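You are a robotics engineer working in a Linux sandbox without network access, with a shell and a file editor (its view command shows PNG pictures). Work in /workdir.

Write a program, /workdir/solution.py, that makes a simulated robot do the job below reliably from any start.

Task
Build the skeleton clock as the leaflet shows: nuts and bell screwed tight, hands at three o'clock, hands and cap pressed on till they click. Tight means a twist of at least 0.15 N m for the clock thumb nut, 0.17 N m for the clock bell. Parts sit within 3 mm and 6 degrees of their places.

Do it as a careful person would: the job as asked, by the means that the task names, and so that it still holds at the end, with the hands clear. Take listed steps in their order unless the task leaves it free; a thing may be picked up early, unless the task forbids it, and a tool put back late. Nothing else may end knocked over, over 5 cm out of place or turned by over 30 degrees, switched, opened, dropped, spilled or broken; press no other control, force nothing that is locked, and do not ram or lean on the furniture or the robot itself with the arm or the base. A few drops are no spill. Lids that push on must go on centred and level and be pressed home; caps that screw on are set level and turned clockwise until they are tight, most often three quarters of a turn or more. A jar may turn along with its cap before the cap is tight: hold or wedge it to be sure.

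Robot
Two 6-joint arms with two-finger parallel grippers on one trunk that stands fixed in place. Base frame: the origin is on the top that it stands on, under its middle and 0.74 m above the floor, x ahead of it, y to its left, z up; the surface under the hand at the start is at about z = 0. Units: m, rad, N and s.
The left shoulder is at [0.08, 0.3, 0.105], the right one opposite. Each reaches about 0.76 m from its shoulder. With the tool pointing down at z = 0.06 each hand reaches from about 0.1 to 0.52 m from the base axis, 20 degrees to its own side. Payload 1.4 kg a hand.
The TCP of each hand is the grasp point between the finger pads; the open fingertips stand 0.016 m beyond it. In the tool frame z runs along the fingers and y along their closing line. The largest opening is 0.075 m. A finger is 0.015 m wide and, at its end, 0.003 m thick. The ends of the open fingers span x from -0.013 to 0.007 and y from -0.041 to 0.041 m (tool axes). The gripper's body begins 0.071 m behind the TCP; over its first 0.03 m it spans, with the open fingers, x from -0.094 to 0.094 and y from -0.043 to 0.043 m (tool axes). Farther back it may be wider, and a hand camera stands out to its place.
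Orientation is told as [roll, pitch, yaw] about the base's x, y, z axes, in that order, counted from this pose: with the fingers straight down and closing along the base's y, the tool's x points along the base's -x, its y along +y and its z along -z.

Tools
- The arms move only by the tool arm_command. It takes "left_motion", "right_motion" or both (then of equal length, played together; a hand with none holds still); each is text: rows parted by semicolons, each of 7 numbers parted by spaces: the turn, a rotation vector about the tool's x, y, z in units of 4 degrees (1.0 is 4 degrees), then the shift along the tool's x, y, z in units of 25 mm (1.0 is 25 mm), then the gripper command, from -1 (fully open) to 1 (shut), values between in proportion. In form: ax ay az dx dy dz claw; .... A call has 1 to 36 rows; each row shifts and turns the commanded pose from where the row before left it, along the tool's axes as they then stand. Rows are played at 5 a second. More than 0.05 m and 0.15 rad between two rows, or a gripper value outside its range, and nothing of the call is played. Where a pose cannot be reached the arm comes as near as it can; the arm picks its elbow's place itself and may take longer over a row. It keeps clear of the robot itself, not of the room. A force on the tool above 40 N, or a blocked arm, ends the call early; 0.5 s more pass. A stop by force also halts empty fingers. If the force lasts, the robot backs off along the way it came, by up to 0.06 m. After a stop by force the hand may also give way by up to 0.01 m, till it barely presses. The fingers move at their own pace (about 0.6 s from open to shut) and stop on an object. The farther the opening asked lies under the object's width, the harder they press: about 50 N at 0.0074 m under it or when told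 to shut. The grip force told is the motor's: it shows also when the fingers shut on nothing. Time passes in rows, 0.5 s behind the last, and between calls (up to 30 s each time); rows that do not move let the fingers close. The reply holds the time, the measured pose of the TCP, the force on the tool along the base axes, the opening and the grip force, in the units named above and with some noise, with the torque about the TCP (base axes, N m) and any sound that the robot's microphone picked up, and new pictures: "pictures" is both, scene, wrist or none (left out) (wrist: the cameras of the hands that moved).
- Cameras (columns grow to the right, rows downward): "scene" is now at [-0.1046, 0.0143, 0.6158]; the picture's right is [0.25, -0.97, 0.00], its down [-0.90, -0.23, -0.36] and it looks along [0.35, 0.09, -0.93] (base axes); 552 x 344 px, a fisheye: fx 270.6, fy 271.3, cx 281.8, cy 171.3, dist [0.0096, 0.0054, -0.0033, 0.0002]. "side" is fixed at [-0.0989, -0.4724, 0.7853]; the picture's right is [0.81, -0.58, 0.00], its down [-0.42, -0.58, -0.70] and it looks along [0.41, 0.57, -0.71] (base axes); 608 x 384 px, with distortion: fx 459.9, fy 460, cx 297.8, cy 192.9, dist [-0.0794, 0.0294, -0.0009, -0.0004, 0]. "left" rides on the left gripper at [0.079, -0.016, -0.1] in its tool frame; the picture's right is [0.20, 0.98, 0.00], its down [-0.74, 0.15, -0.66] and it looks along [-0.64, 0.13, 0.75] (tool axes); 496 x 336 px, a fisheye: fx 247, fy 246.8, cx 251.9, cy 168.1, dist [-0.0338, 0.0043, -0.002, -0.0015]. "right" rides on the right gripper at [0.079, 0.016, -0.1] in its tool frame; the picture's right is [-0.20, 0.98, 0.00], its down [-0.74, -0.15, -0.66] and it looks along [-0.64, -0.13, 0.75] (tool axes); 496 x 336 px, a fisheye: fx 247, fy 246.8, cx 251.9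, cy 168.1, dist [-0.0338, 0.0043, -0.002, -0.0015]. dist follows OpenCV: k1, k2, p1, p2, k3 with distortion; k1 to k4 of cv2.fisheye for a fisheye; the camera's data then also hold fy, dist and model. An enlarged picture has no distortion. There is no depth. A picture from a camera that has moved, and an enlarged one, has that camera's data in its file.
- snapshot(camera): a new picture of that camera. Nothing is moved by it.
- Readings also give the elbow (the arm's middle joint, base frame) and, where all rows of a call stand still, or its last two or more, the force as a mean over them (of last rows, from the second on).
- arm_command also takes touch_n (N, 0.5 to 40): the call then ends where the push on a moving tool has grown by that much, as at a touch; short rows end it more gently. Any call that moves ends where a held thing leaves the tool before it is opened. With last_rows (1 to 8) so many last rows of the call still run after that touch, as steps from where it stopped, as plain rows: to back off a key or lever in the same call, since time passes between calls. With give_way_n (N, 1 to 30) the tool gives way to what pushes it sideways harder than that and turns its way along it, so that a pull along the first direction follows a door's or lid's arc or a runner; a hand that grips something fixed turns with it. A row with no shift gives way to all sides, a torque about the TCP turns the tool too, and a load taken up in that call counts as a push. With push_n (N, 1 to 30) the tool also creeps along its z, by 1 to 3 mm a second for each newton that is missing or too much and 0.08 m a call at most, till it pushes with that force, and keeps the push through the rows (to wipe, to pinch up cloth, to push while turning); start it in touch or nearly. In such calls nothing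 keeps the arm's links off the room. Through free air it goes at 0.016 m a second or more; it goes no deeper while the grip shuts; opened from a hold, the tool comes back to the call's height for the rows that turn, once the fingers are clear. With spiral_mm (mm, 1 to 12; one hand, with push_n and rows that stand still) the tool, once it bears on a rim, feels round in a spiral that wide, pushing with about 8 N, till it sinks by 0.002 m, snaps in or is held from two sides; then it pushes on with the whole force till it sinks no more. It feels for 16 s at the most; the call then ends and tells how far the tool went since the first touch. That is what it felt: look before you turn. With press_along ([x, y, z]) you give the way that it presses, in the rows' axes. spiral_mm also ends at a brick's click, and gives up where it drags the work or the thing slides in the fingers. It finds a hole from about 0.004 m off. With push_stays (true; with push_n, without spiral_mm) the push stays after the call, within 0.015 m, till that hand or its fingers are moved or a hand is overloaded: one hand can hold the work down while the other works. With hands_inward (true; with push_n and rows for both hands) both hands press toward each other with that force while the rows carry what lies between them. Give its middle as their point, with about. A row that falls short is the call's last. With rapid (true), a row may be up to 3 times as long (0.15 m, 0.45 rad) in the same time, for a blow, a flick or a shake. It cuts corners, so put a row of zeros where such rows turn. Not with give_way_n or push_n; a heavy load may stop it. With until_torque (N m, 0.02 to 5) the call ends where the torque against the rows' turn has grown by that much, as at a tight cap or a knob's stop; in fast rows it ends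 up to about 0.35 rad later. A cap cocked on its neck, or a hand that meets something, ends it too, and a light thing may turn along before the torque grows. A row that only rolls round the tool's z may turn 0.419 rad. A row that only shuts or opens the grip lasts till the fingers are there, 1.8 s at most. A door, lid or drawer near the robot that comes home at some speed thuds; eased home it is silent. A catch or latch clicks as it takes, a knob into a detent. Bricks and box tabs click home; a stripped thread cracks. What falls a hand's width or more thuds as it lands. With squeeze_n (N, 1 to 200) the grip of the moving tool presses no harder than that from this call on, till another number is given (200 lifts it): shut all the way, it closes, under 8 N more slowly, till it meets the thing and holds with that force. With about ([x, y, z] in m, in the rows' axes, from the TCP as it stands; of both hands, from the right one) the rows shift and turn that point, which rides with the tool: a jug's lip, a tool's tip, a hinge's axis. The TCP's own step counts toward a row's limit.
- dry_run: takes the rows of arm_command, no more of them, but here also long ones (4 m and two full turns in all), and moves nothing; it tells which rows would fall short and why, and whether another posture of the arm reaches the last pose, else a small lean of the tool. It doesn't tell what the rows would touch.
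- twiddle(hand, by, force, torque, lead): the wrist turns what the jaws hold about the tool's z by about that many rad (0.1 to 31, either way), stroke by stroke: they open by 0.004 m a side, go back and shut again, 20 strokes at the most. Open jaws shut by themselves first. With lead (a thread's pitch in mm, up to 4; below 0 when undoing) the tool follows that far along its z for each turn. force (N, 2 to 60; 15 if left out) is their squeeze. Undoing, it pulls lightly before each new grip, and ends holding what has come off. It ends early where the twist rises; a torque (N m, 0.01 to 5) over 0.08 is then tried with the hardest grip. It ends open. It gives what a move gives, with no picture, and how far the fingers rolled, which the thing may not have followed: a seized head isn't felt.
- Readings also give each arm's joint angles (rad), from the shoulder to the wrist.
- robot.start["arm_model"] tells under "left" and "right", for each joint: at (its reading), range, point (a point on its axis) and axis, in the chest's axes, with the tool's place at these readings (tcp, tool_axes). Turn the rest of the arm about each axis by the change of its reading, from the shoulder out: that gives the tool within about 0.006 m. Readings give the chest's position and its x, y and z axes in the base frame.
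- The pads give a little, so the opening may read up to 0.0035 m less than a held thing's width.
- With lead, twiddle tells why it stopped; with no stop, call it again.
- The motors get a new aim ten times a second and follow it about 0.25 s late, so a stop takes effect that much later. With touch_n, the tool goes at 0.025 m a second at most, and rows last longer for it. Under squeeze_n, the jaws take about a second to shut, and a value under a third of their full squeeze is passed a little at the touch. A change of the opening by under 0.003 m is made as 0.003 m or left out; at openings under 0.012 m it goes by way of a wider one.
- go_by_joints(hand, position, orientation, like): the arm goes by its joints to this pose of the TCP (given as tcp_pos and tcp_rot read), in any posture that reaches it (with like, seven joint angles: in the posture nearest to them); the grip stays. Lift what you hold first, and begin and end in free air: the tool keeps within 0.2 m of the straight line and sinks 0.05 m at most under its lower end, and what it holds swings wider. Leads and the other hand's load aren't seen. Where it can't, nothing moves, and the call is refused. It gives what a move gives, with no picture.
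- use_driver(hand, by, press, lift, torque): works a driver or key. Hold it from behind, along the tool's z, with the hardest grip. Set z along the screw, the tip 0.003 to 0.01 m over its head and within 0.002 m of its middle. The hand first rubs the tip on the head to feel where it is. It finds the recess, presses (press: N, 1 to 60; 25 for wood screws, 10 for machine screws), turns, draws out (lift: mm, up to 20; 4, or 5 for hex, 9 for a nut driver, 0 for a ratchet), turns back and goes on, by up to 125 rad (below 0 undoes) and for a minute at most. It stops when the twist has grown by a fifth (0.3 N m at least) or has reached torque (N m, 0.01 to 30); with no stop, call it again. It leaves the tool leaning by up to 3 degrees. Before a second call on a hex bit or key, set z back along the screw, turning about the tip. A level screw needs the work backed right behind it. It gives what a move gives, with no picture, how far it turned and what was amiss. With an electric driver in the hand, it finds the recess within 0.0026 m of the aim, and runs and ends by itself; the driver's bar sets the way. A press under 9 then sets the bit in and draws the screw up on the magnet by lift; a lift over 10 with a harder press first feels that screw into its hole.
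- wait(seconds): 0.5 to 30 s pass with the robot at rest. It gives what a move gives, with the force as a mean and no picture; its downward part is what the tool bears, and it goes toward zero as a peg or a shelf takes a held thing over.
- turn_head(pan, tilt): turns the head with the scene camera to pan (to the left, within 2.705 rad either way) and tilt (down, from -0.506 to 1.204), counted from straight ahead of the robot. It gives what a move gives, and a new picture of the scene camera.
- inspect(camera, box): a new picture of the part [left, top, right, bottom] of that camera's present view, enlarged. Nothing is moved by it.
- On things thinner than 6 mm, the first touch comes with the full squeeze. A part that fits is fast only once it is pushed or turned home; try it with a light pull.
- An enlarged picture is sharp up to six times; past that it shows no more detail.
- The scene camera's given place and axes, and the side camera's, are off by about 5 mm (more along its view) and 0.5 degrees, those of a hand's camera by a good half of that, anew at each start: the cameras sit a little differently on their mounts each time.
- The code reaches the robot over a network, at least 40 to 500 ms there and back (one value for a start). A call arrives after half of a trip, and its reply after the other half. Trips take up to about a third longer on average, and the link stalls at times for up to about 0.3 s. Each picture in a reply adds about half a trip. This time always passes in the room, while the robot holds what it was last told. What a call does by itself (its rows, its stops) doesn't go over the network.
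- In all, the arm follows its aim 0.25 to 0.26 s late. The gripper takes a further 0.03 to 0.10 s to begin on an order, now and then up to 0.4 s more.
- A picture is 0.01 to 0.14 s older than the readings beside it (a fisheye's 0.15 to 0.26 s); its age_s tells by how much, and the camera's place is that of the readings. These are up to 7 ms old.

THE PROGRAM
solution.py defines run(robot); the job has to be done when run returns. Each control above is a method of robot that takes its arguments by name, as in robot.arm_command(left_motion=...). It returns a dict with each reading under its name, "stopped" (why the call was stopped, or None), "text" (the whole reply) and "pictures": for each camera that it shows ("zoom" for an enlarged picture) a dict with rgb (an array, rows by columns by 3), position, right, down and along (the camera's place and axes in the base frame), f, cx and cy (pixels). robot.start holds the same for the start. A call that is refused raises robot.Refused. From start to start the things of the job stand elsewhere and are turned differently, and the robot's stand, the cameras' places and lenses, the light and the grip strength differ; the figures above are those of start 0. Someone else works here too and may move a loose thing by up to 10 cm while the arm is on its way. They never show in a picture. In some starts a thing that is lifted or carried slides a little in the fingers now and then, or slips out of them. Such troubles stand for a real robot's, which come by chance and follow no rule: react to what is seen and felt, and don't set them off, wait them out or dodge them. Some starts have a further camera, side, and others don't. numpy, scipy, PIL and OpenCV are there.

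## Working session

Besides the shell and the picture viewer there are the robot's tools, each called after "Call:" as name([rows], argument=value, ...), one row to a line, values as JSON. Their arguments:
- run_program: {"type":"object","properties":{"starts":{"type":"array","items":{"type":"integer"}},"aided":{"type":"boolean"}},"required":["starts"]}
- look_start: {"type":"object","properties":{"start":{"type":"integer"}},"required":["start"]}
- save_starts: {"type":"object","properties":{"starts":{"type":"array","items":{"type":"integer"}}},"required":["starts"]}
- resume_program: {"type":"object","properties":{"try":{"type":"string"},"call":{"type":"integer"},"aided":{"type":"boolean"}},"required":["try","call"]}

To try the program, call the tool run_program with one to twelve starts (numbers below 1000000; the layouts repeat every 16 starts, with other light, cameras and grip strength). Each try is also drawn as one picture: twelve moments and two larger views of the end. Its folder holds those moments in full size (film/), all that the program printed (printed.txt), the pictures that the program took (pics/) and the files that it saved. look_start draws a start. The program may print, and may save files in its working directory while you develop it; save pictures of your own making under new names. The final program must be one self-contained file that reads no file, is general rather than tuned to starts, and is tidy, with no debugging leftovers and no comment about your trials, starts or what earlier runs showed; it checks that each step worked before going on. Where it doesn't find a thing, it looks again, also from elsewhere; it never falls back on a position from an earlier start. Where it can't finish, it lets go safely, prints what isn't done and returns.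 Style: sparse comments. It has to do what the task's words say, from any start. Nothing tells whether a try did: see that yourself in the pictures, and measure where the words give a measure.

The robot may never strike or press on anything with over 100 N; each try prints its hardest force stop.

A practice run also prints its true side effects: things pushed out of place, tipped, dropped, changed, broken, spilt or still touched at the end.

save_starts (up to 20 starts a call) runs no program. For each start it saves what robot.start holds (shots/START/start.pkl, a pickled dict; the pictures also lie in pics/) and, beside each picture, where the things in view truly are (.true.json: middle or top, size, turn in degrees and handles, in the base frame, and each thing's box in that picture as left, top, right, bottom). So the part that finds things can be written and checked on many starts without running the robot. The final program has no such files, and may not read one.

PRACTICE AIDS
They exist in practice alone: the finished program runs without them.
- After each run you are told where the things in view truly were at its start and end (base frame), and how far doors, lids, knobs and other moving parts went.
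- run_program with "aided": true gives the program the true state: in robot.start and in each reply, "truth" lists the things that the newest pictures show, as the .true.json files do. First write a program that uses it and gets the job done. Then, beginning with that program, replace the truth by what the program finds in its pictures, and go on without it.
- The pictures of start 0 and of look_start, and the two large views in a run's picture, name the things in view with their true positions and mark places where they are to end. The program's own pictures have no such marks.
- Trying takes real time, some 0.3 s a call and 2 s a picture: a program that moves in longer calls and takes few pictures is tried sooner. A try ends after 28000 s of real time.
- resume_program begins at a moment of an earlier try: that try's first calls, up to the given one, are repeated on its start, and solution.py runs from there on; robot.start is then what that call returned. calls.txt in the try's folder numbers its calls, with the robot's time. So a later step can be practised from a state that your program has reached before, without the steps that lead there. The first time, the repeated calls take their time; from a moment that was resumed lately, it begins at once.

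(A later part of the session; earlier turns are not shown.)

```bash
cd /workdir && cat src/f_bench.py
```

```text
# ---------------------------------------------------------------- the bench

SHEET = np.array([(.56 * z, y, z) for z in range(0, 270, 12) for y in range(-216, 217, 12)], float)
KITS = Shape().block(-122, 18, 440, 470, 0, 20).block(-110, 30, 470, 640, 0, 80)
KITS.block(-105, -15, -500, -420, 0, 45).block(-130, 0, -590, -510, 0, 130)
NEIGHBOURS = [(-130, 435, 25, 900), (-900, 560, 900, 900), (-110, -900, -5, -420), (-900, -900, 900, -470), (220, -900, 900, -390)]
RACKS = [(-100, 85, 180, 405), (-30, -240, 200, -100)]


def within(points, zones):
    u, v, _ = points.T
    return np.any([(a < u) & (u < c) & (b < v) & (v < d) for a, b, c, d in zones], 0)


def neighbours():
    """The other kits on the bench and their leaflets, as they stand round the clock's base."""
    sheets = [carry(M, SHEET) for M in (at(5, -669), at(365, -600, 0, np.pi), at(235, 795))]
    return np.vstack([KITS.skin(), *sheets]) - DECK * UP


class Bench:
    """What is known to stand on the bench, and moves that keep clear of it."""

    def __init__(self, robot):
        self.robot = robot
        self.left, self.right = Arm(robot, 'left'), Arm(robot, 'right')
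        self.clock, self.base, self.site, self.leaflet = base_shape(), None, None, None
        self.things, self.fixed, self.ghosts, self.kits, self.cramped = [], [], [], neighbours(), 0

    def idle(self, arm):
        """The other arm, and where it waits while this one works."""
        other, bearing = (self.right, .1) if arm is self.left else (self.left, .9)
        return other, other.posture(bearing, 190, 165)

    def cloud(self, arm, but=None, now=False):
        """Points on everything that the arm's hand must not touch, with the other arm as it is now or parked."""
        other, parked = self.idle(arm)
        body = Shape().rod(48, 0, 50).rod(105, 130, 450, *(other.tool if now else parked)[:2, 3])
        body.rod(40, 0, 60, *arm.foot).rod(45, 0, 140, *other.foot)
        things = [carry(thing.place, thing.part.skin) for thing in self.things if thing is not but and thing.sure]
        kits = carry(self.site, self.kits)
        if but is not None and self.cramped:
            kits = kits[norm(kits - but.middle, axis=1) > but.part.radius + 30 * self.cramped]
        return np.vstack([body.skin(), carry(self.leaflet, SHEET), carry(self.base, self.clock.skin()), kits, *things])

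    @staticmethod
    def room(tool, gap, cloud, load=None):
        """How far the hand, and a load given as points in tool axes, keep from the cloud and the top."""
        gripper = Gripper(gap)
        near = carry(inv(tool), cloud)
        near = near[(abs(near - (0, 0, -100)) < (130, 130, 180)).all(1)]
        room = min(gripper.distance(near).min(initial=50), gripper.lowest(tool))
        return room if load is None else min(room, cKDTree(load).query(near, distance_upper_bound=50)[0].min(initial=50))

    def go(self, arm, goal, load=None, but=None, then=()):
        """Takes the hand to goal by the first way that has room enough; then are poses that have to follow."""
        cloud, ways = self.cloud(arm, but, True), []
        hang = 0 if load is None else max(carry(goal, UP * TIP)[2] - carry(goal, load)[:, 2].min(), 0)
        onward = [arm.solve(M)[0] for M in then]
        for rise, drop, tuck in ((75, 75, None), (75, 130, None), (130, 75, None), (130, 130, None), (135, 135, 300), (130, 75, 280), (75, 130, 280),
                                 (150, 150, 200), (75, 75, 260), (130, 0, 240), (0, 130, 240), (0, 0, None)):
            legs = arm.route(goal, rise + hang, drop + hang, tuck)
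            path = [arm.q, *sum(legs, [])]
            rooms = [min(self.room(arm.true_chain(q)[0], arm.gap, cloud, load), arm.elbow_room(q, cloud) + 10) for q in path]
            steps = np.arange(len(rooms))
            want = np.minimum(np.minimum(rooms[0] + 2 * steps, rooms[-1] + 2 * steps[::-1]) - 3, 15)
            lack = (want - rooms).max()
            if lack <= 0 and arm.allows(path + onward):
                break
            if 0 < lack < 12:
                ways.append((lack, legs, path))
        else:
            legs = next((legs for _, legs, path in sorted(ways, key=lambda way: way[0]) if arm.allows(path + onward)), None)
            if legs is None:
                raise Trouble('there is no clear way')
        stopped = arm.follow(*legs, fine=False)
        if stopped:
            print('   STOP', (rise, drop, tuck), round(lack, 1), 'q', arm.q.round(2), 'elbow', arm.elbow_room(arm.q).round(), 'tip', carry(arm.tool, TIP * UP).round(), 'goal', arm.solve(goal)[0].round(2), 'least', round(min(map(arm.elbow_room, path))), [arm.reply[arm.side + '_elbow']])  #DBG
            raise Trouble(stopped)

    def goes(self, *args, **options):
        try:
            self.go(*args, **options)
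        except Trouble as trouble:
            print('   no go:', trouble)  #DBG
            return False
        return True

    def use(self, arm):
        """Parks the other arm."""
        other, parked = self.idle(arm)
        if apart(other.tool, parked) > 30:
            self.go(other, parked)

    def viewpoints(self, arm, point):
        """Poses from which point is seen from well above and clear of the fingers, each from another side."""
        cloud, rays = self.cloud(arm), []
        for turn in (0, .8, -.8, 1.5, -1.5):
            for aside, (height, lean) in product((0, .45, -.45), ((140, .1), (140, .25), (130, .45), (105, -.05), (75, -.35))):
                tool = tool_at((0, 0, height), arm.bearing(point) + turn, lean)
                camera = tool @ arm.eye
                ray = camera[:3, :3] @ (aside, -.36, 1)
                goal = at(*(point - camera[:3, 3] - ray * (point[2] - camera[2, 3]) / ray[2])[:2]) @ tool
                if arm.radius(goal[:3, 3]) < 160 or any(norm(ray - other) < .33 for other in rays):
                    continue
                if self.room(goal, arm.gap, cloud) > 20 and arm.ease(cloud, goal) > .2 and arm.elbow_room(arm.solve(goal)[0], cloud) > 12:
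                    rays.append(ray)
                    yield goal
                    break

    def view(self, arm, point, radius, skip=0):
        self.use(arm)
        for goal in islice(self.viewpoints(arm, point), skip, None):
            if self.goes(arm, goal):
                return arm.look(point, radius)
        return None

    def overlook(self, shape, middle, span, radius, step, z, turn):
        """Where the head's camera sees a big level thing within span of middle and turned by up to turn."""
        lens = self.robot.turn_head(pan=.2, tilt=.85)['pictures']['scene']
        shot = enlarge(self.robot, 'scene', lens, carry(inv(shot_pose(lens)), middle), radius)
        picture = Picture(shot, shot_pose(shot))
        stances = [at(0, 0, z, yaw) for yaw in np.arange(-turn, turn + .01, .07)]
        places = best_places(picture, shape, stances, grid(middle, span, step), step, 4, 2.5 * step)
        if not places:
            raise Trouble('the head camera does not make out the kit')
        fit = best_of(Fit(shape, M, [picture], (10, 10, 3, .003, .003, .05), step) for _, M in places)
        print('overlook %.2f' % fit.score, fit.pose[:3, 3].round(1), np.degrees(yaw_of(fit.pose)).round(2))  #DBG
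        return level(fit.pose, z)

    def see_plate(self, middle, turn):
        """Finds the front plate, first from the head and then from close by; tells whether it is there."""
        self.use(self.right)
        self.use(self.left)
        place = self.overlook(PLATE.shape, middle, 110, 230, 5, 12, turn)
        picture = self.view(self.left, place[:3, 3], 150)
        fit = picture and fit_widely(picture, PLATE.shape, place, 15)
        dbg('plate', picture, PLATE, fit, place)  #DBG
        if not fit or fit.score < .5:
            return False
        place = level(fit.pose) if tilt_of(fit.pose) < .04 else fit.pose
        self.things = [thing for thing in self.things if thing.part is not PLATE] + [Thing(PLATE, place, fit.score)]
        return True

    def calibrate(self, arm, shape, place):
        """Learns the arm's errors from views of a big thing at place; tells whether the views agree."""
        self.use(arm)
        arm.errors = 0 * arm.errors
        arm.see_fingers()
        sights, cloud, spread = [], self.cloud(arm), np.inf
        for x, y, turn, lean in ((0, 0, 0, .1), (0, 0, 1.1, 0), (-10, 20, -1.6, 0), (30, 0, -.8, .45), (-40, 0, .6, -.25),
                                 (-10, 40, -.9, -.1), (50, 10, .7, .3), (0, -40, 1.5, .1), (-30, -20, -.3, .3)):
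            heading = arm.bearing(place[:3, 3])
            goal = tool_at(carry(at(*place[:2, 3], 140, heading), (x, y, 0)), heading + turn, lean)
            goal = arm.true_chain(arm.solve(goal, stiff=15., margin=.08)[0])[0]
            if self.room(goal, arm.gap, cloud) < 18 or arm.ease(cloud, goal) < 0 or not self.goes(arm, goal):
                continue
            if arm.fingertips[0] < .87:
                arm.see_fingers()
            picture = arm.look(carry(place, (10, 0, 0)), 135)
            fit = fit_widely(picture, shape, place, 54 if len(sights) < 3 else 12)
            if fit.score > .5:
                sights.append((arm.q, inv(picture.camera) @ fit.pose))
                spread = arm.adjust(sights, place)
        print('calibrated', arm.side, len(sights), 'spread %.2f' % spread, 'tips %.2f' % arm.fingertips[0], (arm.errors / arm.DOUBT).round(1), arm.errors[16:].round(1))  #DBG
        return len(sights) > 3 and spread < 4

    def cells(self, arm):
        """The spots round the base that are this arm's to search, ring by ring."""
        spots = []
        for ring, radius in enumerate(range(125, 680, 103)):
            for bearing in np.linspace(-2.2, 2.2, int(4.4 * radius / 115) + 2)[::(-1) ** ring]:
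                spot = carry(at(*arm.foot, 15, bearing), (radius, 0, 0))
                u, v, _ = carry(inv(self.site), spot)
                behind, aside, _ = carry(inv(self.leaflet), spot)
                taken = abs(v) < 40 and -40 < u < 130 or behind > 20 and abs(aside) < 190 or v < -430 or v > 440 and -90 < u < 20
                if arm is self.nearer(spot) and not taken and np.hypot(u, v) < 500 and -30 < spot[0] < 700 and norm(spot[:2]) > 50:
                    spots.append(spot)
        return spots

    def nearer(self, point):
        """The arm to look at a point; the left one, which does the building, has the first choice."""
        return self.left if self.left.radius(point) < max(400, self.right.radius(point)) else self.right

    def floors(self, points):
        """Which points are over the open bench, clear of the leaflets and the other kits, and which over the clock."""
        behind, aside, up = carry(inv(self.leaflet), points).T
        clock = within(carry(inv(self.base), points), [(-88, -81, 165, 81)])
        taken = clock | within(carry(inv(self.site), points), NEIGHBOURS)
        return ~taken & ((behind < .56 * up - 4) | (abs(aside) > 225)) & (points[:, 0] > -70), clock

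    def on_top(self, points):
        """Which points are on the bench's own top."""
        return self.floors(points)[0] & ~within(carry(inv(self.site), points), RACKS)

    def tiles(self, spots, skip=0):
        """Pictures of the spots, each of which is 15 mm over the floor that it is meant for."""
        for spot in spots:
            picture = self.view(self.nearer(spot), spot, 110, skip)
            if picture:
                yield spot, picture

    def notice(self, tiles, parts, tipped):
        """Adds what the tiles show of these parts to the known things."""
        for part, (spot, picture) in product(parts, tiles):
            spots = disc(spot, 90, 2.5) + (spot[2] - 15) * UP
            built = [thing for thing in self.fixed if thing.heights.max() > spot[2] - 3]
            for thing in sightings(picture, part, spots[self.floors(spots + 10 * UP)[int(spot[2] > 20)]], 2.5, tipped):
                if not any(map(thing.resembles, self.ghosts)) and not any(other.explains(thing) for other in built):
                    self.things.append(thing)
        self.things = sift(self.things)

    def loose(self, part, sure=True):
        return sorted((thing for thing in self.things if thing.part is part and thing.sure == sure), key=lambda thing: -thing.score)

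    def forget(self, thing):
        self.things = [other for other in self.things if other is not thing]

    def examine(self, thing, arm=None):
        """Looks at a doubtful thing from several sides; gives it as it truly lies, if it is there."""
        part, arm = thing.part, arm or self.nearer(thing.middle)
        if part is PLATE:
            return self.see_plate(thing.middle, np.pi) and self.loose(PLATE)[0]
        self.use(arm)
        goals = (goal for goal in self.viewpoints(arm, thing.middle) if self.goes(arm, goal))
        pictures = [arm.look(thing.middle, part.reach + 30) for _ in islice(goals, 3)]
        spots = disc(thing.middle, 20, 1.5) + max(thing.heights.min() - 4, 0) * UP
        guesses = [seen for picture, tipped in product(pictures[:2], (False, True))
                   for seen in sightings(picture, part, spots, 1.5, tipped)[:3]]
        seen = agreed(part, [thing] + guesses, pictures) if pictures else None
        for picture in pictures:  #DBG
            dbg('examine', picture, part, type('F', (), dict(pose=seen.place, score=seen.score, count=0)), thing.place)  #DBG
        self.forget(thing)
        if not seen or seen.score < .56 + .08 * (part.colour == 'black') or any(map(seen.is_within, self.fixed + self.loose(part))):
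            self.ghosts.append(thing)
            return None
        if part is DIAL:
            seen.place = twelve_ahead(pictures[0], seen.place)
        self.things = sift(self.things + [seen])
        return seen

    def confirm(self, part, least):
        """Examines the likeliest doubtful sightings of a part till one holds good."""
        return any(self.examine(thing) for thing in self.loose(part, False)[:3] if thing.score > least and thing in self.things)

    def search(self, part, spots, skip=0):
        """Looks at the spots till one more such part is surely seen."""
        for tile, tipped in ((tile, tipped) for tile in self.tiles(spots, skip) for tipped in (False, True)):
            self.notice([tile], [part], tipped)
            if self.confirm(part, .62):
                return True
        return self.confirm(part, .48)

    def seek(self, part, middle):
        """Looks round a spot, on the bench and on the clock, for a part that has moved or fallen."""
        if part is PLATE:
            return self.see_plate(middle, np.pi) or self.see_plate(carry(self.site, (90, -180, 0)), np.pi)
        spots = [(middle[0] + r * np.cos(way), middle[1] + r * np.sin(way), 15) for r, n in ((0, 1), (85, 5)) for way in circle(n)]
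        if apart(at(*middle), self.base @ at(40, 0)) < 200:
            tops = (25, 45, 72)[:1 + (len(self.fixed) > 1) + (len(self.fixed) > 9)]
            spots[1:1] = [carry(level(self.base, top), (u, 0, 15)) for top, u in product(tops, (-15, 95))]
        self.ghosts = []
        return self.search(part, np.array(spots))

    def see_clock(self):
        """Finds the base and the leaflet, and calibrates the left arm on the base."""
        for _ in range(3):
            self.base = self.site = self.overlook(self.clock, (320, 150, 25), (90, 170), 260, 5, DECK, .42)
            self.leaflet = self.overlook(leaflet_shape(), carry(self.base, (250, 0, 100)), (70, 160), 330, 8, 0, .14)
            if self.calibrate(self.left, self.clock, self.base):
                break
            self.use(self.right)
        else:
            raise Trouble('the left camera does not make out the clock')
        pictures = list(filter(None, (self.view(self.left, carry(self.leaflet, (15, y, 25)), 130) for y in (190, -190))))
        fit = best_of(Fit(leaflet_shape(), self.leaflet, pictures, (12, 12, 1, .01, .02, .04), 4, start=self.leaflet @ at(*spot))
                      for spot in grid((0, 0), 10, 10))
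        if fit.score > .6:
            self.leaflet = level(fit.pose, 0)

    def first_tiles(self, arm):
        """Pictures of the arm's share of the bench, from which it also learns how the top looks to its camera."""
        tiles, colours = list(self.tiles(self.cells(arm))), []
        for spot, picture in tiles:
            points = disc(spot, 100, 8)
            colours += list(picture.colours(points)[self.on_top(points) & picture.inside(points)])
        arm.grey = np.median(colours, 0)
        for spot, picture in tiles:
            picture.grey = arm.grey
            keep_tile(spot, picture)  #DBG
        return tiles

    def survey(self):
        """Calibrates both arms and looks over the whole bench."""
        self.see_clock()
        tiles = self.first_tiles(self.left)
        if not any(self.see_plate(carry(self.base, (90, -180, 0)), turn) and self.calibrate(self.right, PLATE.shape, self.loose(PLATE)[0].place)
                   for turn in (.42, np.pi, np.pi)):
            raise Trouble('the front plate does not show')
        tiles += self.first_tiles(self.right)
        self.notice(tiles, LOOSE, False)
        for thing in self.things:
            thing.sure |= thing.score > .7 and tilt_of(thing.place) < .06
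        for tipped, part in product((False, True), LOOSE):
            if tipped and len(self.loose(part)) < part.count:
                self.notice(tiles, [part], True)
            while len(self.loose(part)) < part.count and self.confirm(part, .5):
                pass
        self.things = [thing for thing in self.things if thing.sure]
```

```bash
cd /workdir && cat src/g_hands.py
```

```text
# ---------------------------------------------------------------- picking and placing

LEANS = (.1, .18, .25, .32, -.05, .4, -.2, .55, -.35, .7, -.48, -.6, .85, -.8, -.95, 1.)
WAYS = circle(24)


def backed(tool, by):
    return tool @ at(0, 0, -by)


def turned_like(M, other):
    """M, turned about its own z to be nearest to the other."""
    R = M[:3, :3].T @ other[:3, :3]
    return M @ at(0, 0, 0, np.arctan2(R[1, 0] - R[0, 1], R[0, 0] + R[1, 1]))


def clearance(tool, thing):
    """How far the tool has to draw back for its fingertips to be higher than the thing."""
    return max(thing.heights.max() - Gripper(0).lowest_finger(tool), 0) / max(-tool[2, 2], .5)


class Grip:
    """A way to hold a part by a waist; grasp is the TCP's pose in the part's axes."""

    def __init__(self, part, waist, grasp, worth=1.):
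        self.part, self.waist, self.grasp, self.worth, self.merit = part, waist, grasp, worth, None

    def restings(self, spot, liking):
        """The best ways to leave the part on a spot, as (worth, goals); the more upright it ends there, the better."""
        part, yaw = self.part, heading_of(self.grasp)
        x, _, z = (at(0, 0, 0, -yaw) @ self.grasp)[:3, 2]
        rests, leans = part.topples(yaw), wrap(np.arctan2(x, -z) - TILTS)
        worths = np.exp(-1.2 * abs(rests) - .8 * abs(wrap(TILTS - rests))) * (1 - .2 * abs(leans - .1))
        worths *= (abs(leans) < 1) & (rests == np.roll(rests, 1)) & (rests == np.roll(rests, -1))

        def goals(tilt):
            M = part.standing(pose(turn=(0, tilt, 0)) @ at(0, 0, -part.height / 2, -yaw))
            drop = max(1 - Gripper(self.waist.width + 8).lowest_finger(M @ self.grasp), 0)
            for way in WAYS:
                goal = at(*spot[:2], drop, way) @ M
                yield goal, liking(goal) * np.exp(-drop / 8)

        return [(self.worth * worths[i], self, partial(goals, TILTS[i])) for i in np.argsort(-worths)[:5] if worths[i]]

    def seatings(self, seat, eye):
        """The same for its seat, on which a round part may be turned any way; of another, much should show from eye."""
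        part, turns = self.part, WAYS - heading_of(self.grasp)
        worth = self.worth * (1 - (lean_of(self.grasp) / .66) ** 2)
        if part.keyed:
            rim = part.shape.edges[norm(part.shape.edges[:, :2], axis=1) > .4 * part.radius, :3]
            hidden = Gripper(self.waist.width).hides(carry(inv(self.grasp), rim), eye) | part.shape.hides(rim, carry(self.grasp, eye))
            turns, worth = [0], worth * (1 - .7 * hidden.mean() ** 2)
        return [(worth, self, lambda: ((seat @ at(0, 0, 0, turn), 1) for turn in turns))]


def grips(thing, waists):
    """All ways in which the fingers fit round these waists of a thing and keep over what it lies on."""
    part, found, bottom = thing.part, [], thing.heights.min()
    first = np.arctan2(thing.place[2, 1], thing.place[2, 0]) if np.sin(tilt_of(thing.place)) > .05 else 0
    floor = max(bottom - 4, .5) if part is PLATE else bottom + 1.5
    for (rank, waist), yaw in product(enumerate(waists), (np.pi / 2, -np.pi / 2) if part is PLATE else first + WAYS):
        x, y, z = (thing.place @ at(0, 0, 0, yaw))[2, :3]
        for lean in LEANS if abs(y) < .3 else ():
            tool = thing.place @ waist.grasp(yaw, lean + np.arctan2(-x, z))
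            lift = max(floor - Gripper(waist.width + 12).lowest_finger(tool), 0)
            grasp = inv(thing.place) @ raised(tool, lift)
            own = carry(inv(grasp), part.points)
            if lift < 5 and all(Gripper(waist.width + by).finger_distance(own).min() > .9 for by in (3, 12)):
                found.append(Grip(part, waist, grasp, .8 ** rank * (1 - .2 * abs(lean - .1) - .5 * abs(y) - .04 * lift)))
    return found


class Handler(Bench):
    """Finds, picks up and sets down parts. While a part is held, hold is its pose in tool axes."""
    holder = held = hold = width = None
    barred = ()

    def find(self, part):
        """The loose parts of that kind, nearest first; if none is known, the bench is searched again."""
        for skip, arm in product((0, 1, 2), (self.left, self.right)):
            if self.loose(part) or self.confirm(part, .5):
                break
            print(f'Searching for the {part.name}.')
            self.ghosts = []
            self.search(part, self.cells(arm), skip)
        if not self.loose(part):
            raise Lost(f'the {part.name} is not to be found')
        return sorted(self.loose(part), key=lambda thing: self.left.radius(thing.middle) + 500 * (thing.score < .65))

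    def locate(self, arm, thing, span):
        """Looks closely at a thing and corrects its place; tells whether it is there."""
        part, before = thing.part, thing.place
        picture = arm.look(thing.middle, part.reach + span + 6)
        loose = part.doubt(span, 4, .08)
        fits = [Fit(part.shape, before, [picture], loose, 2)]
        if span > 5 or fits[0].score < .6:
            stances = [at(0, 0, z) @ at(*-before[:2, 3]) @ before for z in range(-9, 10, 3)]
            for _, M in best_places(picture, part.rough, stances, grid(before[:2, 3], max(span, 8), 1.5), 1.5, 5, 4):
                fits.append(Fit(part.shape, M, [picture], loose, 1.5))
        fit = max(fits, key=lambda fit: rating(picture, part, fit) * min(fit.count / 60, 1) - .002 * (fit.pose - before)[2, 3] ** 2)
        if tilt_of(fit.pose) < .05:
            fit = Fit(part.shape, level(fit.pose), [picture], part.doubt(2, 3, .004), .7)
        dbg('locate', picture, part, fit, before)  #DBG
        if max(rating(picture, part, fit), fit.score - .1) < (.36 if norm((fit.pose - before)[:3, 3]) < 3.5 else .5):
            return False
        place = twelve_ahead(picture, fit.pose) if part is DIAL else fit.pose
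        thing.place, thing.eye = place if part.keyed else turned_like(place, before), picture.camera[:3, 3]
        self.things = [other for other in self.things if other is thing or other.part is PLATE
                       or norm(other.middle - thing.middle) > min(part.radius, 12) + min(other.part.radius, 12) - 4]
        return True

    def merit(self, arm, tool, start, gap, cloud):
        """How good it is to come straight from start to tool: 1 at best, not above 0 if it can't be done."""
        heading = wrap(heading_of(tool) - arm.bearing(tool[:3, 3]))
        if -tool[2, 2] < .45 or Gripper(gap).lowest(tool) < 4 or abs(heading) > 2.3:
            return -1.
        ease = arm.ease(cloud, tool, start)
        room = min(self.room(M, gap, cloud) for M in (start, (start + tool) / 2, tool)) + min(self.cramped, 4) if ease > 0 else 0
        return -1. if room < 1 else min(ease, room / 5) * (1 - .04 * abs(heading))

    def plan(self, arm, thing, options, rise):
        """The best (merit, grip, goal) among the options for taking the thing to a goal from rise above it."""
        cloud, known, best = self.cloud(arm, thing), {}, (0., None, None)
        for worth, grip, goals in sorted(options, key=lambda option: -option[0]):
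            if best[0] > .85 * worth:
                break
            if grip.merit is None:
                tool = thing.place @ grip.grasp
                barred = any(apart(bar, tool) < 25 and norm(turn_of(inv(bar) @ tool)) < .4 for bar in self.barred)
                grip.merit = 0 if barred else self.merit(arm, tool, backed(tool, clearance(tool, thing) + 12), grip.waist.width + 12, cloud)
            for goal, liking in goals() if grip.merit > .05 and worth * grip.merit > best[0] else ():
                tool = goal @ grip.grasp
                key = grip.waist, *np.round(tool[:3] * (12, 12, 12, .25)).ravel()
                if key not in known:
                    known[key] = self.merit(arm, tool, raised(tool, rise), grip.waist.width + 7, cloud)
                merit = worth * liking * (min(grip.merit, known[key]) + .1 * (grip.merit + known[key])) / 1.2
                if known[key] > .05 and merit > best[0]:
                    best = merit, grip, goal
        return best

    def pick(self, arm, thing, grip):
        """Takes the thing up; if it is not as planned, notes what was seen and gives up."""
        part, planned, grasp, width = thing.part, thing.place, grip.grasp, grip.waist.width
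        clear = clearance(planned @ grasp, thing)
        print('pick', arm.side, part.name, thing.middle.round(), 'tilt %.0f' % np.degrees(tilt_of(planned)), 'waist', part.waists.index(grip.waist), 'lean %.2f' % -np.arcsin((planned @ grasp)[2, 0]), 'merit %.2f' % grip.merit)  #DBG
        self.use(arm)
        arm.open(min(width + 13, 75))
        self.barred += planned @ grasp,
        self.go(arm, backed(planned @ grasp, clear + 22), then=[planned @ grasp], but=thing)
        for span, back in (20, clear + 6), (4, clear + 3):
            if not self.locate(arm, thing, span):
                self.forget(thing)
                self.seek(part, thing.middle)
                raise Trouble(f'the {part.name} is not where it was')
            if norm(turn_of(inv(planned) @ thing.place)) > .15 or apart(planned, thing.place) > 15:
                self.examine(thing, arm)
                raise Trouble(f'the {part.name} lies otherwise than it seemed')
            arm.settle(backed(thing.place @ grasp, back), 1.)
        if arm.feel(thing.place @ grasp) > 2.5:
            st(arm, 'blocked')  #DBG
            arm.move(backed(arm.tool, clear + 10), pace=15)
            raise Trouble(f'something is in the way by the {part.name}')
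        self.locate(arm, thing, 2)
        arm.settle(thing.place @ grasp, 1.5, 1)
        arm.shut()
        st(arm, 'shut')  #DBG
        if not -4 < arm.gap - width < 1.5:
            self.release(arm, width + 13, clear + 10)
            self.examine(thing, arm)
            raise Trouble(f'the fingers missed the {part.name}')
        self.forget(thing)
        self.holder, self.held, self.hold, self.width = arm, part, inv(arm.tool) @ thing.place, width
        self.hold[1, 3] -= carry(self.hold, UP * grip.waist.height)[1]
        self.barred, self.cramped = (), 0
        arm.follow(arm.column(arm.tool, arm.q, carry(arm.tool, TIP * UP)[2] + 30)[1:], pace=12)
        self.check_hold(arm, part)

    def check_hold(self, arm, part, picture=None):
        """Measures how the part sits in the fingers."""
        if arm.gap < self.width - 5:
            raise Trouble(f'the {part.name} has slipped from the fingers')
        guess = arm.tool @ self.hold
        picture = picture or arm.look(carry(guess, UP * part.height / 2), part.reach + 10)
        fit = Fit(part.shape, guess, [picture], part.doubt(1.5, 1.5, .02), 1.5)
        pivot = arm.tool @ at(0, 0, TIP - 4)
        for enough, turns in (.6, (-.3, -.15, 0, .15, .3)), (.45, (-.9, -.75, -.6, -.45, .45, .6, .75, .9)):
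            if fit.score < enough:
                starts = [pivot @ pose((x, 0, z), (0, turn, 0)) @ inv(pivot) @ guess for x, z, turn in product((-3, 0, 3), (-3, 0, 3, 6), turns)]
                other = best_of(Fit(part.shape, M, [picture], part.doubt(2, 2, .08), 1.5) for M in starts)
                fit = other if other.score > max(fit.score + .08, 1 - enough) else fit
        dbg('hold', picture, part, fit, guess)  #DBG
        if fit.score > .4:
            ray, back = fit.pose[:3, 3] - picture.camera[:3, 3], (guess - fit.pose)[:3, 3]
            blur = (.02 + .25 * norm(ray) / picture.f) * norm(ray) / part.reach
            slide = .5 + norm(np.cross(back, ray)) / norm(ray)
            self.hold = inv(arm.tool) @ at(*ray * (back @ ray) / (ray @ ray) * blur ** 2 / (blur ** 2 + slide ** 2)) @ fit.pose

    def release(self, arm, gap, back):
        arm.relax()
        arm.open(min(gap, 75))
        self.holder = self.hold = None
        arm.follow([arm.solve(backed(arm.tool, by), arm.q, stiff=60.)[0] for by in np.linspace(0, back, 5)[1:]], pace=12)

    def let_go(self, arm, margin):
        thing = Thing(self.held, arm.tool @ self.hold)
        self.release(arm, self.width + 8, clearance(arm.tool, thing) + margin)
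        return thing

    def recover(self):
        """After a failed try: stands a part that is still held on the bench, or looks for one that fell."""
        arm, part = self.holder, self.held
        if arm and arm.gap < self.width - 5:
            middle = carry(arm.tool @ self.hold, UP * part.height / 2)
            arm.open(60)
            self.holder = self.hold = None
            self.seek(part, middle)
        elif arm:
            self.set_down(arm, part, islice(self.free_spots(arm, Thing(part, arm.tool @ self.hold)), 8))
        elif self.left.claw > .5:
            self.left.open(self.left.gap + 13)

    def bring(self, arm, part, goal, rise):
        """Carries the held part to rise above goal."""
        self.go(arm, raised(goal, rise) @ inv(self.hold), carry(self.hold, part.skin), then=[goal @ inv(self.hold)])
        self.check_hold(arm, part)

    def set_down(self, arm, part, spots, liking=lambda goal: 1.):
        """Leaves the held part, as upright as it can, on the first of the spots that will do; gives it as it then lies."""
        grip = Grip(part, Waist(self.width, 0), inv(self.hold))
        grip.merit = 1.
        for spot in spots:
            merit, _, goal = self.plan(arm, None, grip.restings(spot, liking), 15)
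            if merit:
                break
        else:
            raise Trouble(f'there is no room to put the {part.name} down')
        print('put', goal[:3, 3].round(), 'tilt %.0f' % np.degrees(tilt_of(goal)), 'lean %.2f' % -np.arcsin((goal @ grip.grasp)[2, 0]), 'merit %.2f' % merit)  #DBG
        upright = -self.hold[2, 2] > .6 and tilt_of(goal) < .05 and self.width == part.waist.width
        self.bring(arm, part, goal, 14)
        arm.feel(raised(goal, -4) @ inv(self.hold), 5)
        st(arm, 'set down')  #DBG
        thing = self.let_go(arm, 20)
        self.things.append(thing)
        if not (upright and self.locate(arm, thing, 8) or self.examine(thing)):
            self.seek(part, thing.middle)

    def free_spots(self, arm, thing):
        """Bare places on the bench that the arm and the left one reach, nearest to their liking first."""
        spots = grid((250, 150), (150, 400), 15)
        room = cKDTree(self.cloud(arm, thing)[:, :2]).query(spots[:, :2])[0] - max(thing.part.reach, 22)
        left, own = (np.array([some.radius(spot) for spot in spots]) for some in (self.left, arm))
        cost = np.maximum(abs(left - 290), abs(own - 290)) + .1 * norm(spots - self.base[:3, 3], axis=1) - 2 * np.minimum(room, 30)
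        cost[~self.on_top(spots) | (room < 8) | (np.maximum(left, own) > 430) | (np.minimum(left, own) < 170)] = np.inf
        while np.isfinite(cost.min()):
            spot = spots[cost.argmin()]
            cost[norm(spots - spot, axis=1) < 25] = np.inf
            yield spot

    def is_bare(self, arm, spot, thing):
        """Whether a look shows nothing on the spot, but maybe the thing itself."""
        radius = max(thing.part.reach + 8, 28)
        if norm((thing.middle - spot)[:2]) < radius + thing.part.reach + 15 and thing.heights.min() < 5:
            return True
        picture = self.view(arm, spot, radius + 25)
        if not picture:
            return False
        points = disc(spot, radius, 2)
        points = points[picture.inside(points) & ~Gripper(arm.gap + 4).hides(carry(inv(arm.tool), points), arm.eye[:3, 3])]
        if len(points) < radius ** 2 / 3:
            return False
        colours = picture.colours(points) + 1
        r, g, b = (colours / np.median(colours, 0)).T
        odd = (abs(r - b) > .09 * (r + g + b)) | (abs(np.log((r + g + b) / 3)) > .55)
        print('   bare', spot, len(points), odd.mean().round(3))  #DBG
        return odd.mean() < .01

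    def stage(self, thing, seat):
        """Moves the thing to a bare spot, and there turns it nearer to how the left hand can take it to its seat."""
        part = thing.part

        def liking(goal):
            bearing = self.left.bearing(goal[:3, 3])
            if np.sin(tilt_of(goal)) > .3:
                return .8 - .2 * np.cos(np.arctan2(goal[1, 2], goal[0, 2]) - bearing)
            return .65 + .35 * np.cos(yaw_of(inv(seat) @ goal) - bearing + self.left.bearing(seat[:3, 3])) if part.keyed else 1.

        for arm in sorted((self.left, self.right), key=lambda arm: arm.radius(thing.middle)):
            ways = grips(thing, part.waists)
            for spot in islice(self.free_spots(arm, thing), 8):
                merit, grip, _ = self.plan(arm, thing, [option for way in ways for option in way.restings(spot, liking)], 15)
                if merit and self.is_bare(arm, spot, thing):
                    self.pick(arm, thing, grip)
                    return self.set_down(arm, part, [spot], liking)
                ways = [way for way in ways if way.merit is None or way.merit > .05]
        self.barred, self.cramped = (), self.cramped + 1
        self.examine(thing)
        raise Trouble(f'there is no way to take the {part.name}')
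```

```bash
cd /workdir && cat src/h_build.py; cat sol_main.py dbg.py xrun.py rep.py
```

```text
# ---------------------------------------------------------------- building

TIGHT = {NUT: .15, BELL: .17}
TRAVEL = {NUT: 6, BELL: 3, HOUR: 1, MINUTE: 1, CAP: 1}


class Builder(Handler):
    """Puts the parts on the clock. Seats are poses in the base's axes; at rise above its seat, a part meets its pin."""
    drift, drags = np.eye(4), ()

    def rebase(self, place):
        before, self.base, self.drift = self.base, level(place, DECK), np.eye(4)
        for thing in self.fixed:
            thing.place = self.base @ inv(before) @ thing.place

    def sight(self, arm, point, part, place):
        """A picture of the clock round a point on it, and the base's pose as it shows behind the part."""
        screens, doubt = [(part.shape, place)], (3, 3, 3, .015, .015, .02)
        picture = arm.look(carry(self.base, point), 90)
        fit = Fit(self.clock, self.base @ self.drift, [picture], doubt, 2, screens)
        if fit.score < .62:
            stances = [at(0, 0, self.base[2, 3] + up, yaw_of(self.base) + turn)
                       for up, turn in product(range(-6, 7, 3), (-.09, -.045, 0, .045, .09))]
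            starts = [M for _, M in best_places(picture, self.clock, stances, grid(self.base[:2, 3], 24, 2), 2, 4, 4)]
            fit = best_of([fit] + [Fit(self.clock, M, [picture], doubt, 2, screens) for M in [self.base] + starts])
        fit = Fit(self.clock, fit.pose, [picture], (1, 1, 1, .006, .006, .006), .7, screens)
        dbg('base', picture, None, fit, self.base, self.clock, screens)  #DBG
        if fit.score < .45:
            fit = fit_widely(arm.look(carry(self.base, (10, 0, 0)), 230, screens), self.clock, self.base, 110, .54)
            if fit.score > .6:
                self.rebase(fit.pose)
            raise Trouble('the clock does not show where it was')
        if apart(fit.pose, self.base) > 4:
            self.rebase(fit.pose)
        self.drift = inv(self.base) @ fit.pose
        return picture, fit.pose

    def gauge(self, arm, part, seat, rise):
        """The seat's pose as seen, and the held part's pose in the seat's axes."""
        picture, base = self.sight(arm, carry(seat, UP * rise * .6), part, arm.tool @ self.hold)
        self.check_hold(arm, part, picture)
        off = inv(base @ seat) @ arm.tool @ self.hold
        print('   miss', off[:3, 3].round(2), np.degrees(turn_of(off)).round(2))  #DBG
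        return base @ seat, off

    def line_up(self, arm, part, seat, rise, free):
        """Brings the held part to just over its pins, by sight; if not free, it is on one of them already."""
        for count in range(10):
            goal, off = self.gauge(arm, part, seat, rise)
            aside, turn = off[:2, 3], abs(yaw_of(off)) * part.radius * part.keyed
            steady = norm(aside) < .5 + .04 * count and (count or not free)
            if count == 9 or steady and off[2, 3] < rise + 4.5 and tilt_of(off) < .012 + .002 * count and turn < 1:
                return goal
            over = goal @ at(*aside * (.35 if count > 1 else 0), rise + (2 if count else 3)) @ inv(self.hold)
            askew = norm(turn_of(inv(arm.tool) @ over)) > .12
            if askew and self.merit(arm, goal @ inv(self.hold), over, self.width, self.cloud(arm)) <= 0:
                raise Trouble(f'the {part.name} has turned in the fingers')
            arm.approach(over) if free else arm.move(over, pace=5)

    def enter(self, arm, part, seat, rise, end, free):
        """Gets the held part over the tip of its pin and down to end; after a miss, it tries a little nearer or farther."""
        for shift in 0, 0, .9, -.9, 1.6, -1.6:
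            sightline = turned_like(np.eye(4), inv(self.base) @ arm.tool @ DOWN)[:3, 0]
            goal = self.line_up(arm, part, at(*shift * free * sightline) @ seat, rise, free)
            arm.feel(raised(goal, max(rise - 8, -1.5)) @ inv(self.hold), 6, 2)
            goal, off = self.gauge(arm, part, seat, rise)
            st(arm, f'entered {rise - part.highest(off):.1f}')  #DBG
            if part.highest(off) < max(rise - 3.5, 1.8) and norm(off[:2, 3]) < 2:
                if rise - end < 12 or arm.feel(raised(goal, end) @ inv(self.hold), 8, 2) < 3:
                    return
                goal, off = self.gauge(arm, part, seat, rise)
                st(arm, f'stuck {part.highest(off):.1f}')  #DBG
                if part.highest(off) < end + 3.5:
                    return
            arm.move(raised(arm.tool, rise + 5 - off[2, 3]), pace=8)
        raise Trouble(f'the {part.name} does not go onto its pin')

    def thread(self, arm, part, seat, rises):
        """Lowers the held part down its pins till it rests."""
        for rise, onward in zip(rises, (*rises[1:], -8)):
            self.enter(arm, part, seat, rise, onward + 7, rise == rises[0])

    def seated(self, arm, part, seat, rise):
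        """The part and its pose in the base's axes, if from some side it shows on its pin."""
        middle = UP * part.height / 2
        near = apart(arm.tool, self.base @ seat) < 25 and arm.tool[2, 2] < -.9
        goals, best = list(islice(self.viewpoints(arm, carry(self.base @ seat, middle)), 3)), (.5, None, None)
        for goal in [None] * int(near) + goals:
            if goal is not None and not self.goes(arm, goal):
                continue
            _, base = self.sight(arm, seat[:3, 3], part, self.base @ seat)
            picture = arm.look(carry(base @ seat, middle), part.reach + 15, [(self.clock, base)])
            fit = Fit(part.shape, base @ seat, [picture], part.doubt(1, 2, .02), 1.5)
            if fit.score < .65:
                stances = [at(0, 0, up, turn) for up, turn in product(np.arange(0, rise, 2.5), circle(2 * part.turns if part.keyed else 1))]
                scores = [picture.scan(part.rough, base @ seat @ stance, np.zeros((1, 3)), 2)[0] for stance in stances]
                others = [Fit(part.shape, base @ seat @ stances[i], [picture], part.doubt(1, 2, .04), 1.5) for i in np.argsort(scores)[-5:]]
                fit = max([fit] + others, key=lambda other: (other.score + .04 * (other is fit)) * min(other.count / (fit.count + 1), 1))
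            dbg('seated', picture, part, fit, base @ seat)  #DBG
            place = twelve_ahead(picture, fit.pose) if part is DIAL else fit.pose
            ray, off = place[:3, 3] - picture.camera[:3, 3], (base @ seat - place)[:2, 3]
            place = at(*ray * np.clip(ray[:2] @ off / (ray[:2] @ ray[:2] + .06 * ray @ ray), -.025, .025)) @ place
            if fit.score > best[0] and fit.count > 50 and apart(place, base @ seat) < 5:
                best = fit.score, Thing(part, place, eye=picture.camera[:3, 3]), inv(base) @ place
            if best[0] > .65:
                break
        return best[1:]

    def sweep(self, arm, waist, axis):
        """The widest range of headings, clockwise, through which the hand can turn a waist on this upright axis."""
        cloud, best, run = self.cloud(arm), [], []
        for heading in arm.bearing(axis) + np.arange(1.8, -1.65, -.1):
            tool = at(*axis) @ waist.grasp(heading, .1)
            free = arm.ease(cloud, tool, raised(tool, 5)) > 0 and self.room(raised(tool, 2), waist.width + 13, cloud) > 0
            run = run + [heading] if free else []
            best = max(best, run, key=len)
        if len(best) < 4:
            raise Trouble('there is no room to turn the hand')
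        return best

    def take_hold(self, arm, thing, waist, heading, squeeze):
        """Shuts the fingers, which are near it, round a part on its thread."""
        if not self.locate(arm, thing, 3):
            raise Trouble(f'the {thing.part.name} does not show on its thread')
        arm.settle(at(*thing.place[:3, 3] + UP) @ waist.grasp(heading, .1), 1., 2)
        arm.shut(squeeze)
        if abs(arm.gap + 1 - waist.width) > 3:
            self.release(arm, waist.width + 13, 40)
            raise Trouble(f'the fingers missed the {thing.part.name}')

    def run_down(self, arm, thing):
        """Turns a part down its thread, stroke by stroke, till it resists; gives the wrist's torque in free strokes."""
        part, waist, drags = thing.part, thing.part.waist, []
        headings = self.sweep(arm, waist, thing.place[:3, 3])

        def grasp(heading, up):
            return at(*thing.place[:3, 3] + up * UP) @ waist.grasp(heading, .1)

        arm.open(waist.width + 13)
        self.go(arm, grasp(headings[0], part.height - waist.floor + 8))
        for _ in range(80 * TRAVEL[part] // len(headings) + 2):
            self.take_hold(arm, thing, waist, headings[0], 30 if part is NUT else 200)
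            axis, start = thing.place[:3, 3], arm.tool
            stopped = arm.move(*(spun(start, axis, heading - headings[0]) for heading in headings[1:]), until_torque=.2)
            st(arm, f'turned z {thing.place[2, 3]:.1f}')  #DBG
            if stopped and arm.gap > waist.width - 4:
                break
            drags.append(arm.torque[2])
            arm.open(waist.width + 13)
            now = int(np.argmin(abs(wrap(headings - heading_of(arm.tool)))))
            arm.move(*(grasp(heading, 3) for heading in headings[now::-1]), fine=False)
        else:
            self.take_hold(arm, thing, waist, headings[0], 200)
        self.drags += tuple(drags[:-1])
        return min(np.median(self.drags or [.15]), .15)

    def screw(self, arm, thing):
        """Screws a part home, at last by its widest waist and in small steps; tells whether it got tight."""
        part, waist = thing.part, thing.part.waists[-1]
        drag, torques = self.run_down(arm, thing), []
        if waist is not part.waist:
            headings = self.sweep(arm, waist, thing.place[:3, 3])
            self.release(arm, waist.width + 13, 15)
            self.go(arm, at(*thing.place[:3, 3] + 20 * UP) @ waist.grasp(headings[1], .1))
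            self.take_hold(arm, thing, waist, headings[1], 200)
        arm.shut()
        while len(torques) < 18 and not (len(torques) > 1 and min(torques[-2:]) > TIGHT[part] + .06):
            arm.move(spun(arm.tool, thing.place[:3, 3], -.03), pace=10)
            torques.append(arm.torque[2] - drag)
            st(arm, f'tighten {drag:.2f}')  #DBG
        self.release(arm, waist.width + 13, part.height - waist.height + 39)
        return min(torques[-2:]) > TIGHT[part] + .06 or np.median(torques[-8:]) > TIGHT[part] + .03

    def press(self, arm, thing):
        """Pushes on the part's top with the fingertips, either side of the arbor; tells whether it clicked."""
        part, cloud = thing.part, self.cloud(arm)

        def over(up, turn, lean):
            top = carry(thing.place, UP * part.height)
            return tool_at(top + up * UP, arm.bearing(top) + turn, lean) @ at(-3, 0)

        way = max(product((0, .6, -.6), (.1, .25)), key=lambda way: arm.ease(cloud, over(0, *way), over(15, *way)) - way[1])
        arm.open(20)
        self.go(arm, over(14, *way))
        for up in 6, 3:
            if not self.locate(arm, thing, 3):
                raise Trouble(f'the {part.name} does not show on the arbor')
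            arm.approach(over(up, *way))
        arm.open(3 if part is CAP else 7)
        arm.feel(over(-2, *way), 5)
        for force in 10, 15, 20, 25, 30, None:
            if arm.clicked:
                break
            if force:
                arm.send([arm.row()] * 10, push_n=force, press_along=[float(k) for k in -arm.tool[2, :3]])
            else:
                arm.move(raised(arm.tool, -4), pace=1)
            st(arm, f'pressed {force} {arm.reply.get("heard")}')  #DBG
        arm.move(over(5, *way), pace=3, fine=False)
        self.release(arm, 24, 40)
        return arm.clicked

    def fetch(self, part, seat, rise, thing=None):
        """Gets such a part into the left hand, held so that it can go to the seat; gives the seat as it will be turned."""
        arm, seat = self.left, self.base @ seat
        for _ in range(5):
            things = [thing] if thing else self.find(part)
            for thing in things:
                options = [option for grip in grips(thing, [part.waist]) for option in grip.seatings(seat, arm.eye[:3, 3])]
                merit, grip, goal = self.plan(arm, thing, options, rise + 12)
                print('plan', part.name, thing.middle.round(), round(thing.score, 2), 'tilt %.0f' % np.degrees(tilt_of(thing.place)), 'merit', round(merit, 2))  #DBG
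                if merit > .2 / (1 + 3 * self.cramped):
                    self.pick(arm, thing, grip)
                    return inv(self.base) @ goal
            self.stage(things[self.cramped % len(things)], seat)
            thing = None
        raise Trouble(f'the {part.name} does not come within reach')

    def fit(self, part, seat, *rises):
        """Puts such a part on its seat and makes it fast; tells whether it was felt or heard to be fast."""
        arm, travel = self.left, TRAVEL.get(part, 0)
        rest, placed, fast, tries = raised(seat, travel), False, not travel, 0
        for _ in range(20):
            try:
                self.recover()
                thing, place = self.seated(arm, part, seat if fast else rest, rises[0]) if placed else (None, None)
                up = part.highest(inv(seat) @ place) if thing else np.inf
                if thing and up < travel + 2 and tilt_of(place) < .07 and abs(yaw_of(inv(seat) @ place)) * part.keyed < .07:
                    if (fast or arm.clicked and part not in TIGHT) and up < 2 or tries > 2:
                        self.clock.add(part.shape, seat, edges=True)
                        self.fixed.append(Thing(part, self.base @ seat))
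                        return tries < 3 or fast and up < 2
                    tries += 1
                    fast = self.screw(arm, thing) if part in TIGHT else self.press(arm, thing)
                    continue
                if placed and not thing and self.seek(part, carry(self.base, seat[:3, 3])):
                    placed = any(apart(other.place, self.base @ seat) < 4 for other in self.loose(part))
                    if placed:
                        self.things = [other for other in self.things if apart(other.place, self.base @ seat) > 4]
                        continue
                turned = self.fetch(part, rest, rises[0], thing)
                placed, fast, arm.clicked = False, not travel, False
                self.bring(arm, part, self.base @ turned, rises[0] + 10)
                self.thread(arm, part, turned, rises)
                self.let_go(arm, 35)
                placed = True
            except Trouble as trouble:
                print(f'Trying again: {trouble}.')
        raise Lost(f'the {part.name} does not get into its place')

    def withdraw(self):
        """Lets go of whatever is held, on the bench if it can, and parks both arms."""
        for step in self.recover, lambda: self.use(self.right), lambda: self.use(self.left):
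            try:
                step()
            except (Trouble, Lost) as trouble:
                print(f'While withdrawing: {trouble}.')


def steps():
    """The leaflet's steps: the part, its seat, and how far above its resting place it meets pins."""
    train = [(part, at(x, y), top) for part, (x, y, top) in zip((BARREL, BRASS, COPPER, ESCAPE, ANCHOR), PINS.values())]
    frame = [(PILLAR, at(x, y), 57) for x, y in STUDS] + [(PLATE, at(0, 0, 44), 44, 13, 3)]
    fixings = [(NUT, at(x, y, 47), 4) for x, y in STUDS] + [(BELL, at(130, 0, 20), 21)]
    face = [(DIAL, at(0, 0, 41), 41, 6), (HOUR, at(0, 0, 58, -np.pi / 2), 29), (MINUTE, at(0, 0, 68), 19), (CAP, at(0, 0, 78), 9)]
    return train + frame + fixings + face


def run(robot):
    builder, todo = Builder(robot), steps()
    try:
        builder.survey()
        while todo:
            if not builder.fit(*todo[0]):
                print(f'Not sure: the {todo[0][0].name} is in its place, but was not felt or heard to be fast.')
            del todo[0]
    except (Trouble, Lost) as trouble:
        print(f'Stopped: {trouble}. Not done: {", ".join(step[0].name for step in todo)}.')
    else:
        print('The clock is built.')
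    builder.withdraw()
import sys; sys.path.insert(0,'/workdir')
import xrun,dbg,numpy as np
CK={};STEPS=range(19)
def main(S,R,b):
    try:
        if b.base is None: b.survey();dbg.things(b);dbg.save(b,'00')
        for i in STEPS:
            if i<len(b.fixed) and len(STEPS)==19: continue
            if not b.fit(*S.steps()[i]): print('NOT FAST')
            dbg.save(b,'%02d'%(i+1))
        print('BUILT')
    finally:
        if len(STEPS): b.withdraw()
def run(robot): xrun.go(robot,main,CK or None)
"""dev-only helpers that the #DBG lines call"""
import dev,pickle,numpy as np,cv2,time,os,harness as H,traceback
class D: n=0;robot=None;quiet=False;log=[]
def install(S,robot):
    D.robot=R=H.Rec(robot,False);H.patch(S)
    def tw(M): return S.twist(M)*[1,1,1,57.3,57.3,57.3]
    def f(v,k=1): return '['+' '.join('%.*f'%(k,x) for x in v)+']'
    def dbg(name,p,part,fit,guess,shape=None,screens=()):
        if not p: return
        sh=shape or part.shape;fn='%04d_%s'%(R.n,name)
        print('  ',fn,part.name[:6] if part else '','%.2f/%d'%(fit.score,fit.count),f(tw(S.inv(guess)@fit.pose)),'tilt%.0f'%np.degrees(S.tilt_of(fit.pose)))
        cv2.imwrite(fn+'.jpg',dev.draw(p,[(sh,fit.pose,screens)])[...,::-1],[1,80])
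        D.log.append(dict(n=R.n,name=name,part=part and part.name,pose=fit.pose,guess=guess,camera=p.camera,f=p.f,cx=p.middle[0],cy=p.middle[1],png=cv2.imencode('.png',p.shot['rgb'])[1],grey=p.grey,gap=getattr(p.screens[0][0],'half',0)*2 if p.screens else 0,tool=p.screens[0][1] if p.screens else None,score=fit.score))
    def st(A,tag=''): print('  ',R.n,tag,'tip',f(S.carry(A.tool,(0,0,16))),'lag',f(tw(S.inv(A.reading)@A.aim)[:3]),'F',f(A.force),'M',f(A.torque,2),'gap %.1f'%A.gap,(A.reply['stopped'] or '')[:40])
    def keep_tile(spot,p): D.log.append(dict(n=0,name='tile',part=None,spot=spot,camera=p.camera,f=p.f,cx=p.middle[0],cy=p.middle[1],png=cv2.imencode('.png',p.shot['rgb'])[1],grey=p.grey,gap=p.screens[0][0].half*2,tool=p.screens[0][1]))
    S.dbg,S.st,S.tw,S.ff,S.keep_tile=dbg,st,tw,f,keep_tile
    return R
def save(b,name):
    S=dev.sys.modules['S'];parts=S.LOOSE+[S.PLATE]
    class P(pickle.Pickler):
        def persistent_id(s,o):
            if o is D.robot: return 'robot'
            if isinstance(o,S.Part): return o.name
    with open(f'ck_{name}_{D.robot.n}.pkl','wb') as fh: P(fh).dump(b)
    print('== checkpoint',name,D.robot.n,'t=%.0f cpu=%.0f'%(b.left.reply['t'],time.process_time()),flush=True)
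def load(path,robot=None):
    dev.sys.modules['S'].Finisher=dev.sys.modules['S'].Builder
    S=dev.sys.modules['S'];parts={p.name:p for p in S.LOOSE+[S.PLATE]}
    class U(pickle.Unpickler):
        def persistent_load(s,k): return D.robot if k=='robot' else parts[k]
    b=U(open(path,'rb')).load()
    for a in b.left,b.right:
        a.errors=np.r_[a.errors,0,0,0][:19];a.limits[2,0]=S.STRETCHED
    if getattr(b,"site",None) is None: b.site=b.base
    if D.robot is not None: D.robot.n=int(path.split('_')[-1][:-4])
    return b
def things(b):
    S=dev.sys.modules['S']
    print(' '.join('%s%.2f(%d,%d%s)'%(t.part.name[:3],t.score,*t.middle[:2],',%d°'%np.degrees(S.tilt_of(t.place)) if S.tilt_of(t.place)>.07 else '') for t in sorted(b.things,key=lambda t:t.part.name) if t.score>.55))
def finish(): pickle.dump(D.log,open('fits.pkl','wb'))
"""dev-only: run an experiment function with output to out.txt"""
import dev,dbg,traceback,contextlib,numpy as np
def go(robot,fn,ck=None):
    S=dev.load();R=dbg.install(S,robot)
    with open('out.txt','w',1) as fh, contextlib.redirect_stdout(fh):
      try: fn(S,R,dbg.load('/workdir/runs/'+ck) if ck else S.Builder(R))
      except Exception: traceback.print_exc(file=fh)
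      finally: dbg.finish()
def truth(R,name,near=None,cam='left'):
    r=R.snapshot(camera=cam);ts=[t for t in r.get('truth',[]) if name in str(t.get('name'))]
    if near is not None: ts=sorted(ts,key=lambda t:np.linalg.norm(1000*np.array(t['centre'][:2])-near[:2]))[:1]
    return [{k:v for k,v in t.items() if k not in('box','name','size','boxes')} for t in ts] or str(r.get('truth'))[:300]
"""compact report of a run: python rep.py 038 [start]"""
import sys,glob,re
for d in sorted(glob.glob(f'/workdir/runs/{sys.argv[1]}_start{sys.argv[2] if len(sys.argv)>2 else "*"}')):
    try: L=open(d+'/out.txt').read().split('\n')
    except FileNotFoundError: continue
    print('#####',d.split('/')[-1],len(L),'lines');out=[];last='';ck=''
    for l in L:
        if l.startswith('== checkpoint'): ck=l.split()[2];last=l
        elif l.startswith(('Trying','Searching','NOT','BUILT','S.','While','Not','Stop','Trace','The ')) or 'Error' in l or 'EVENT' in l and ' snap ' not in l or 'STOP' in l:
            out.append(f'{ck}: '+re.sub(' +',' ',l.replace('Trying again: ',''))[:110])
    n=int(sys.argv[3]) if len(sys.argv)>3 else 14
    print('\n'.join(out if len(out)<=n else out[:n-4]+['...%d more'%(len(out)-n)]+out[-4:]));print(last)
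```

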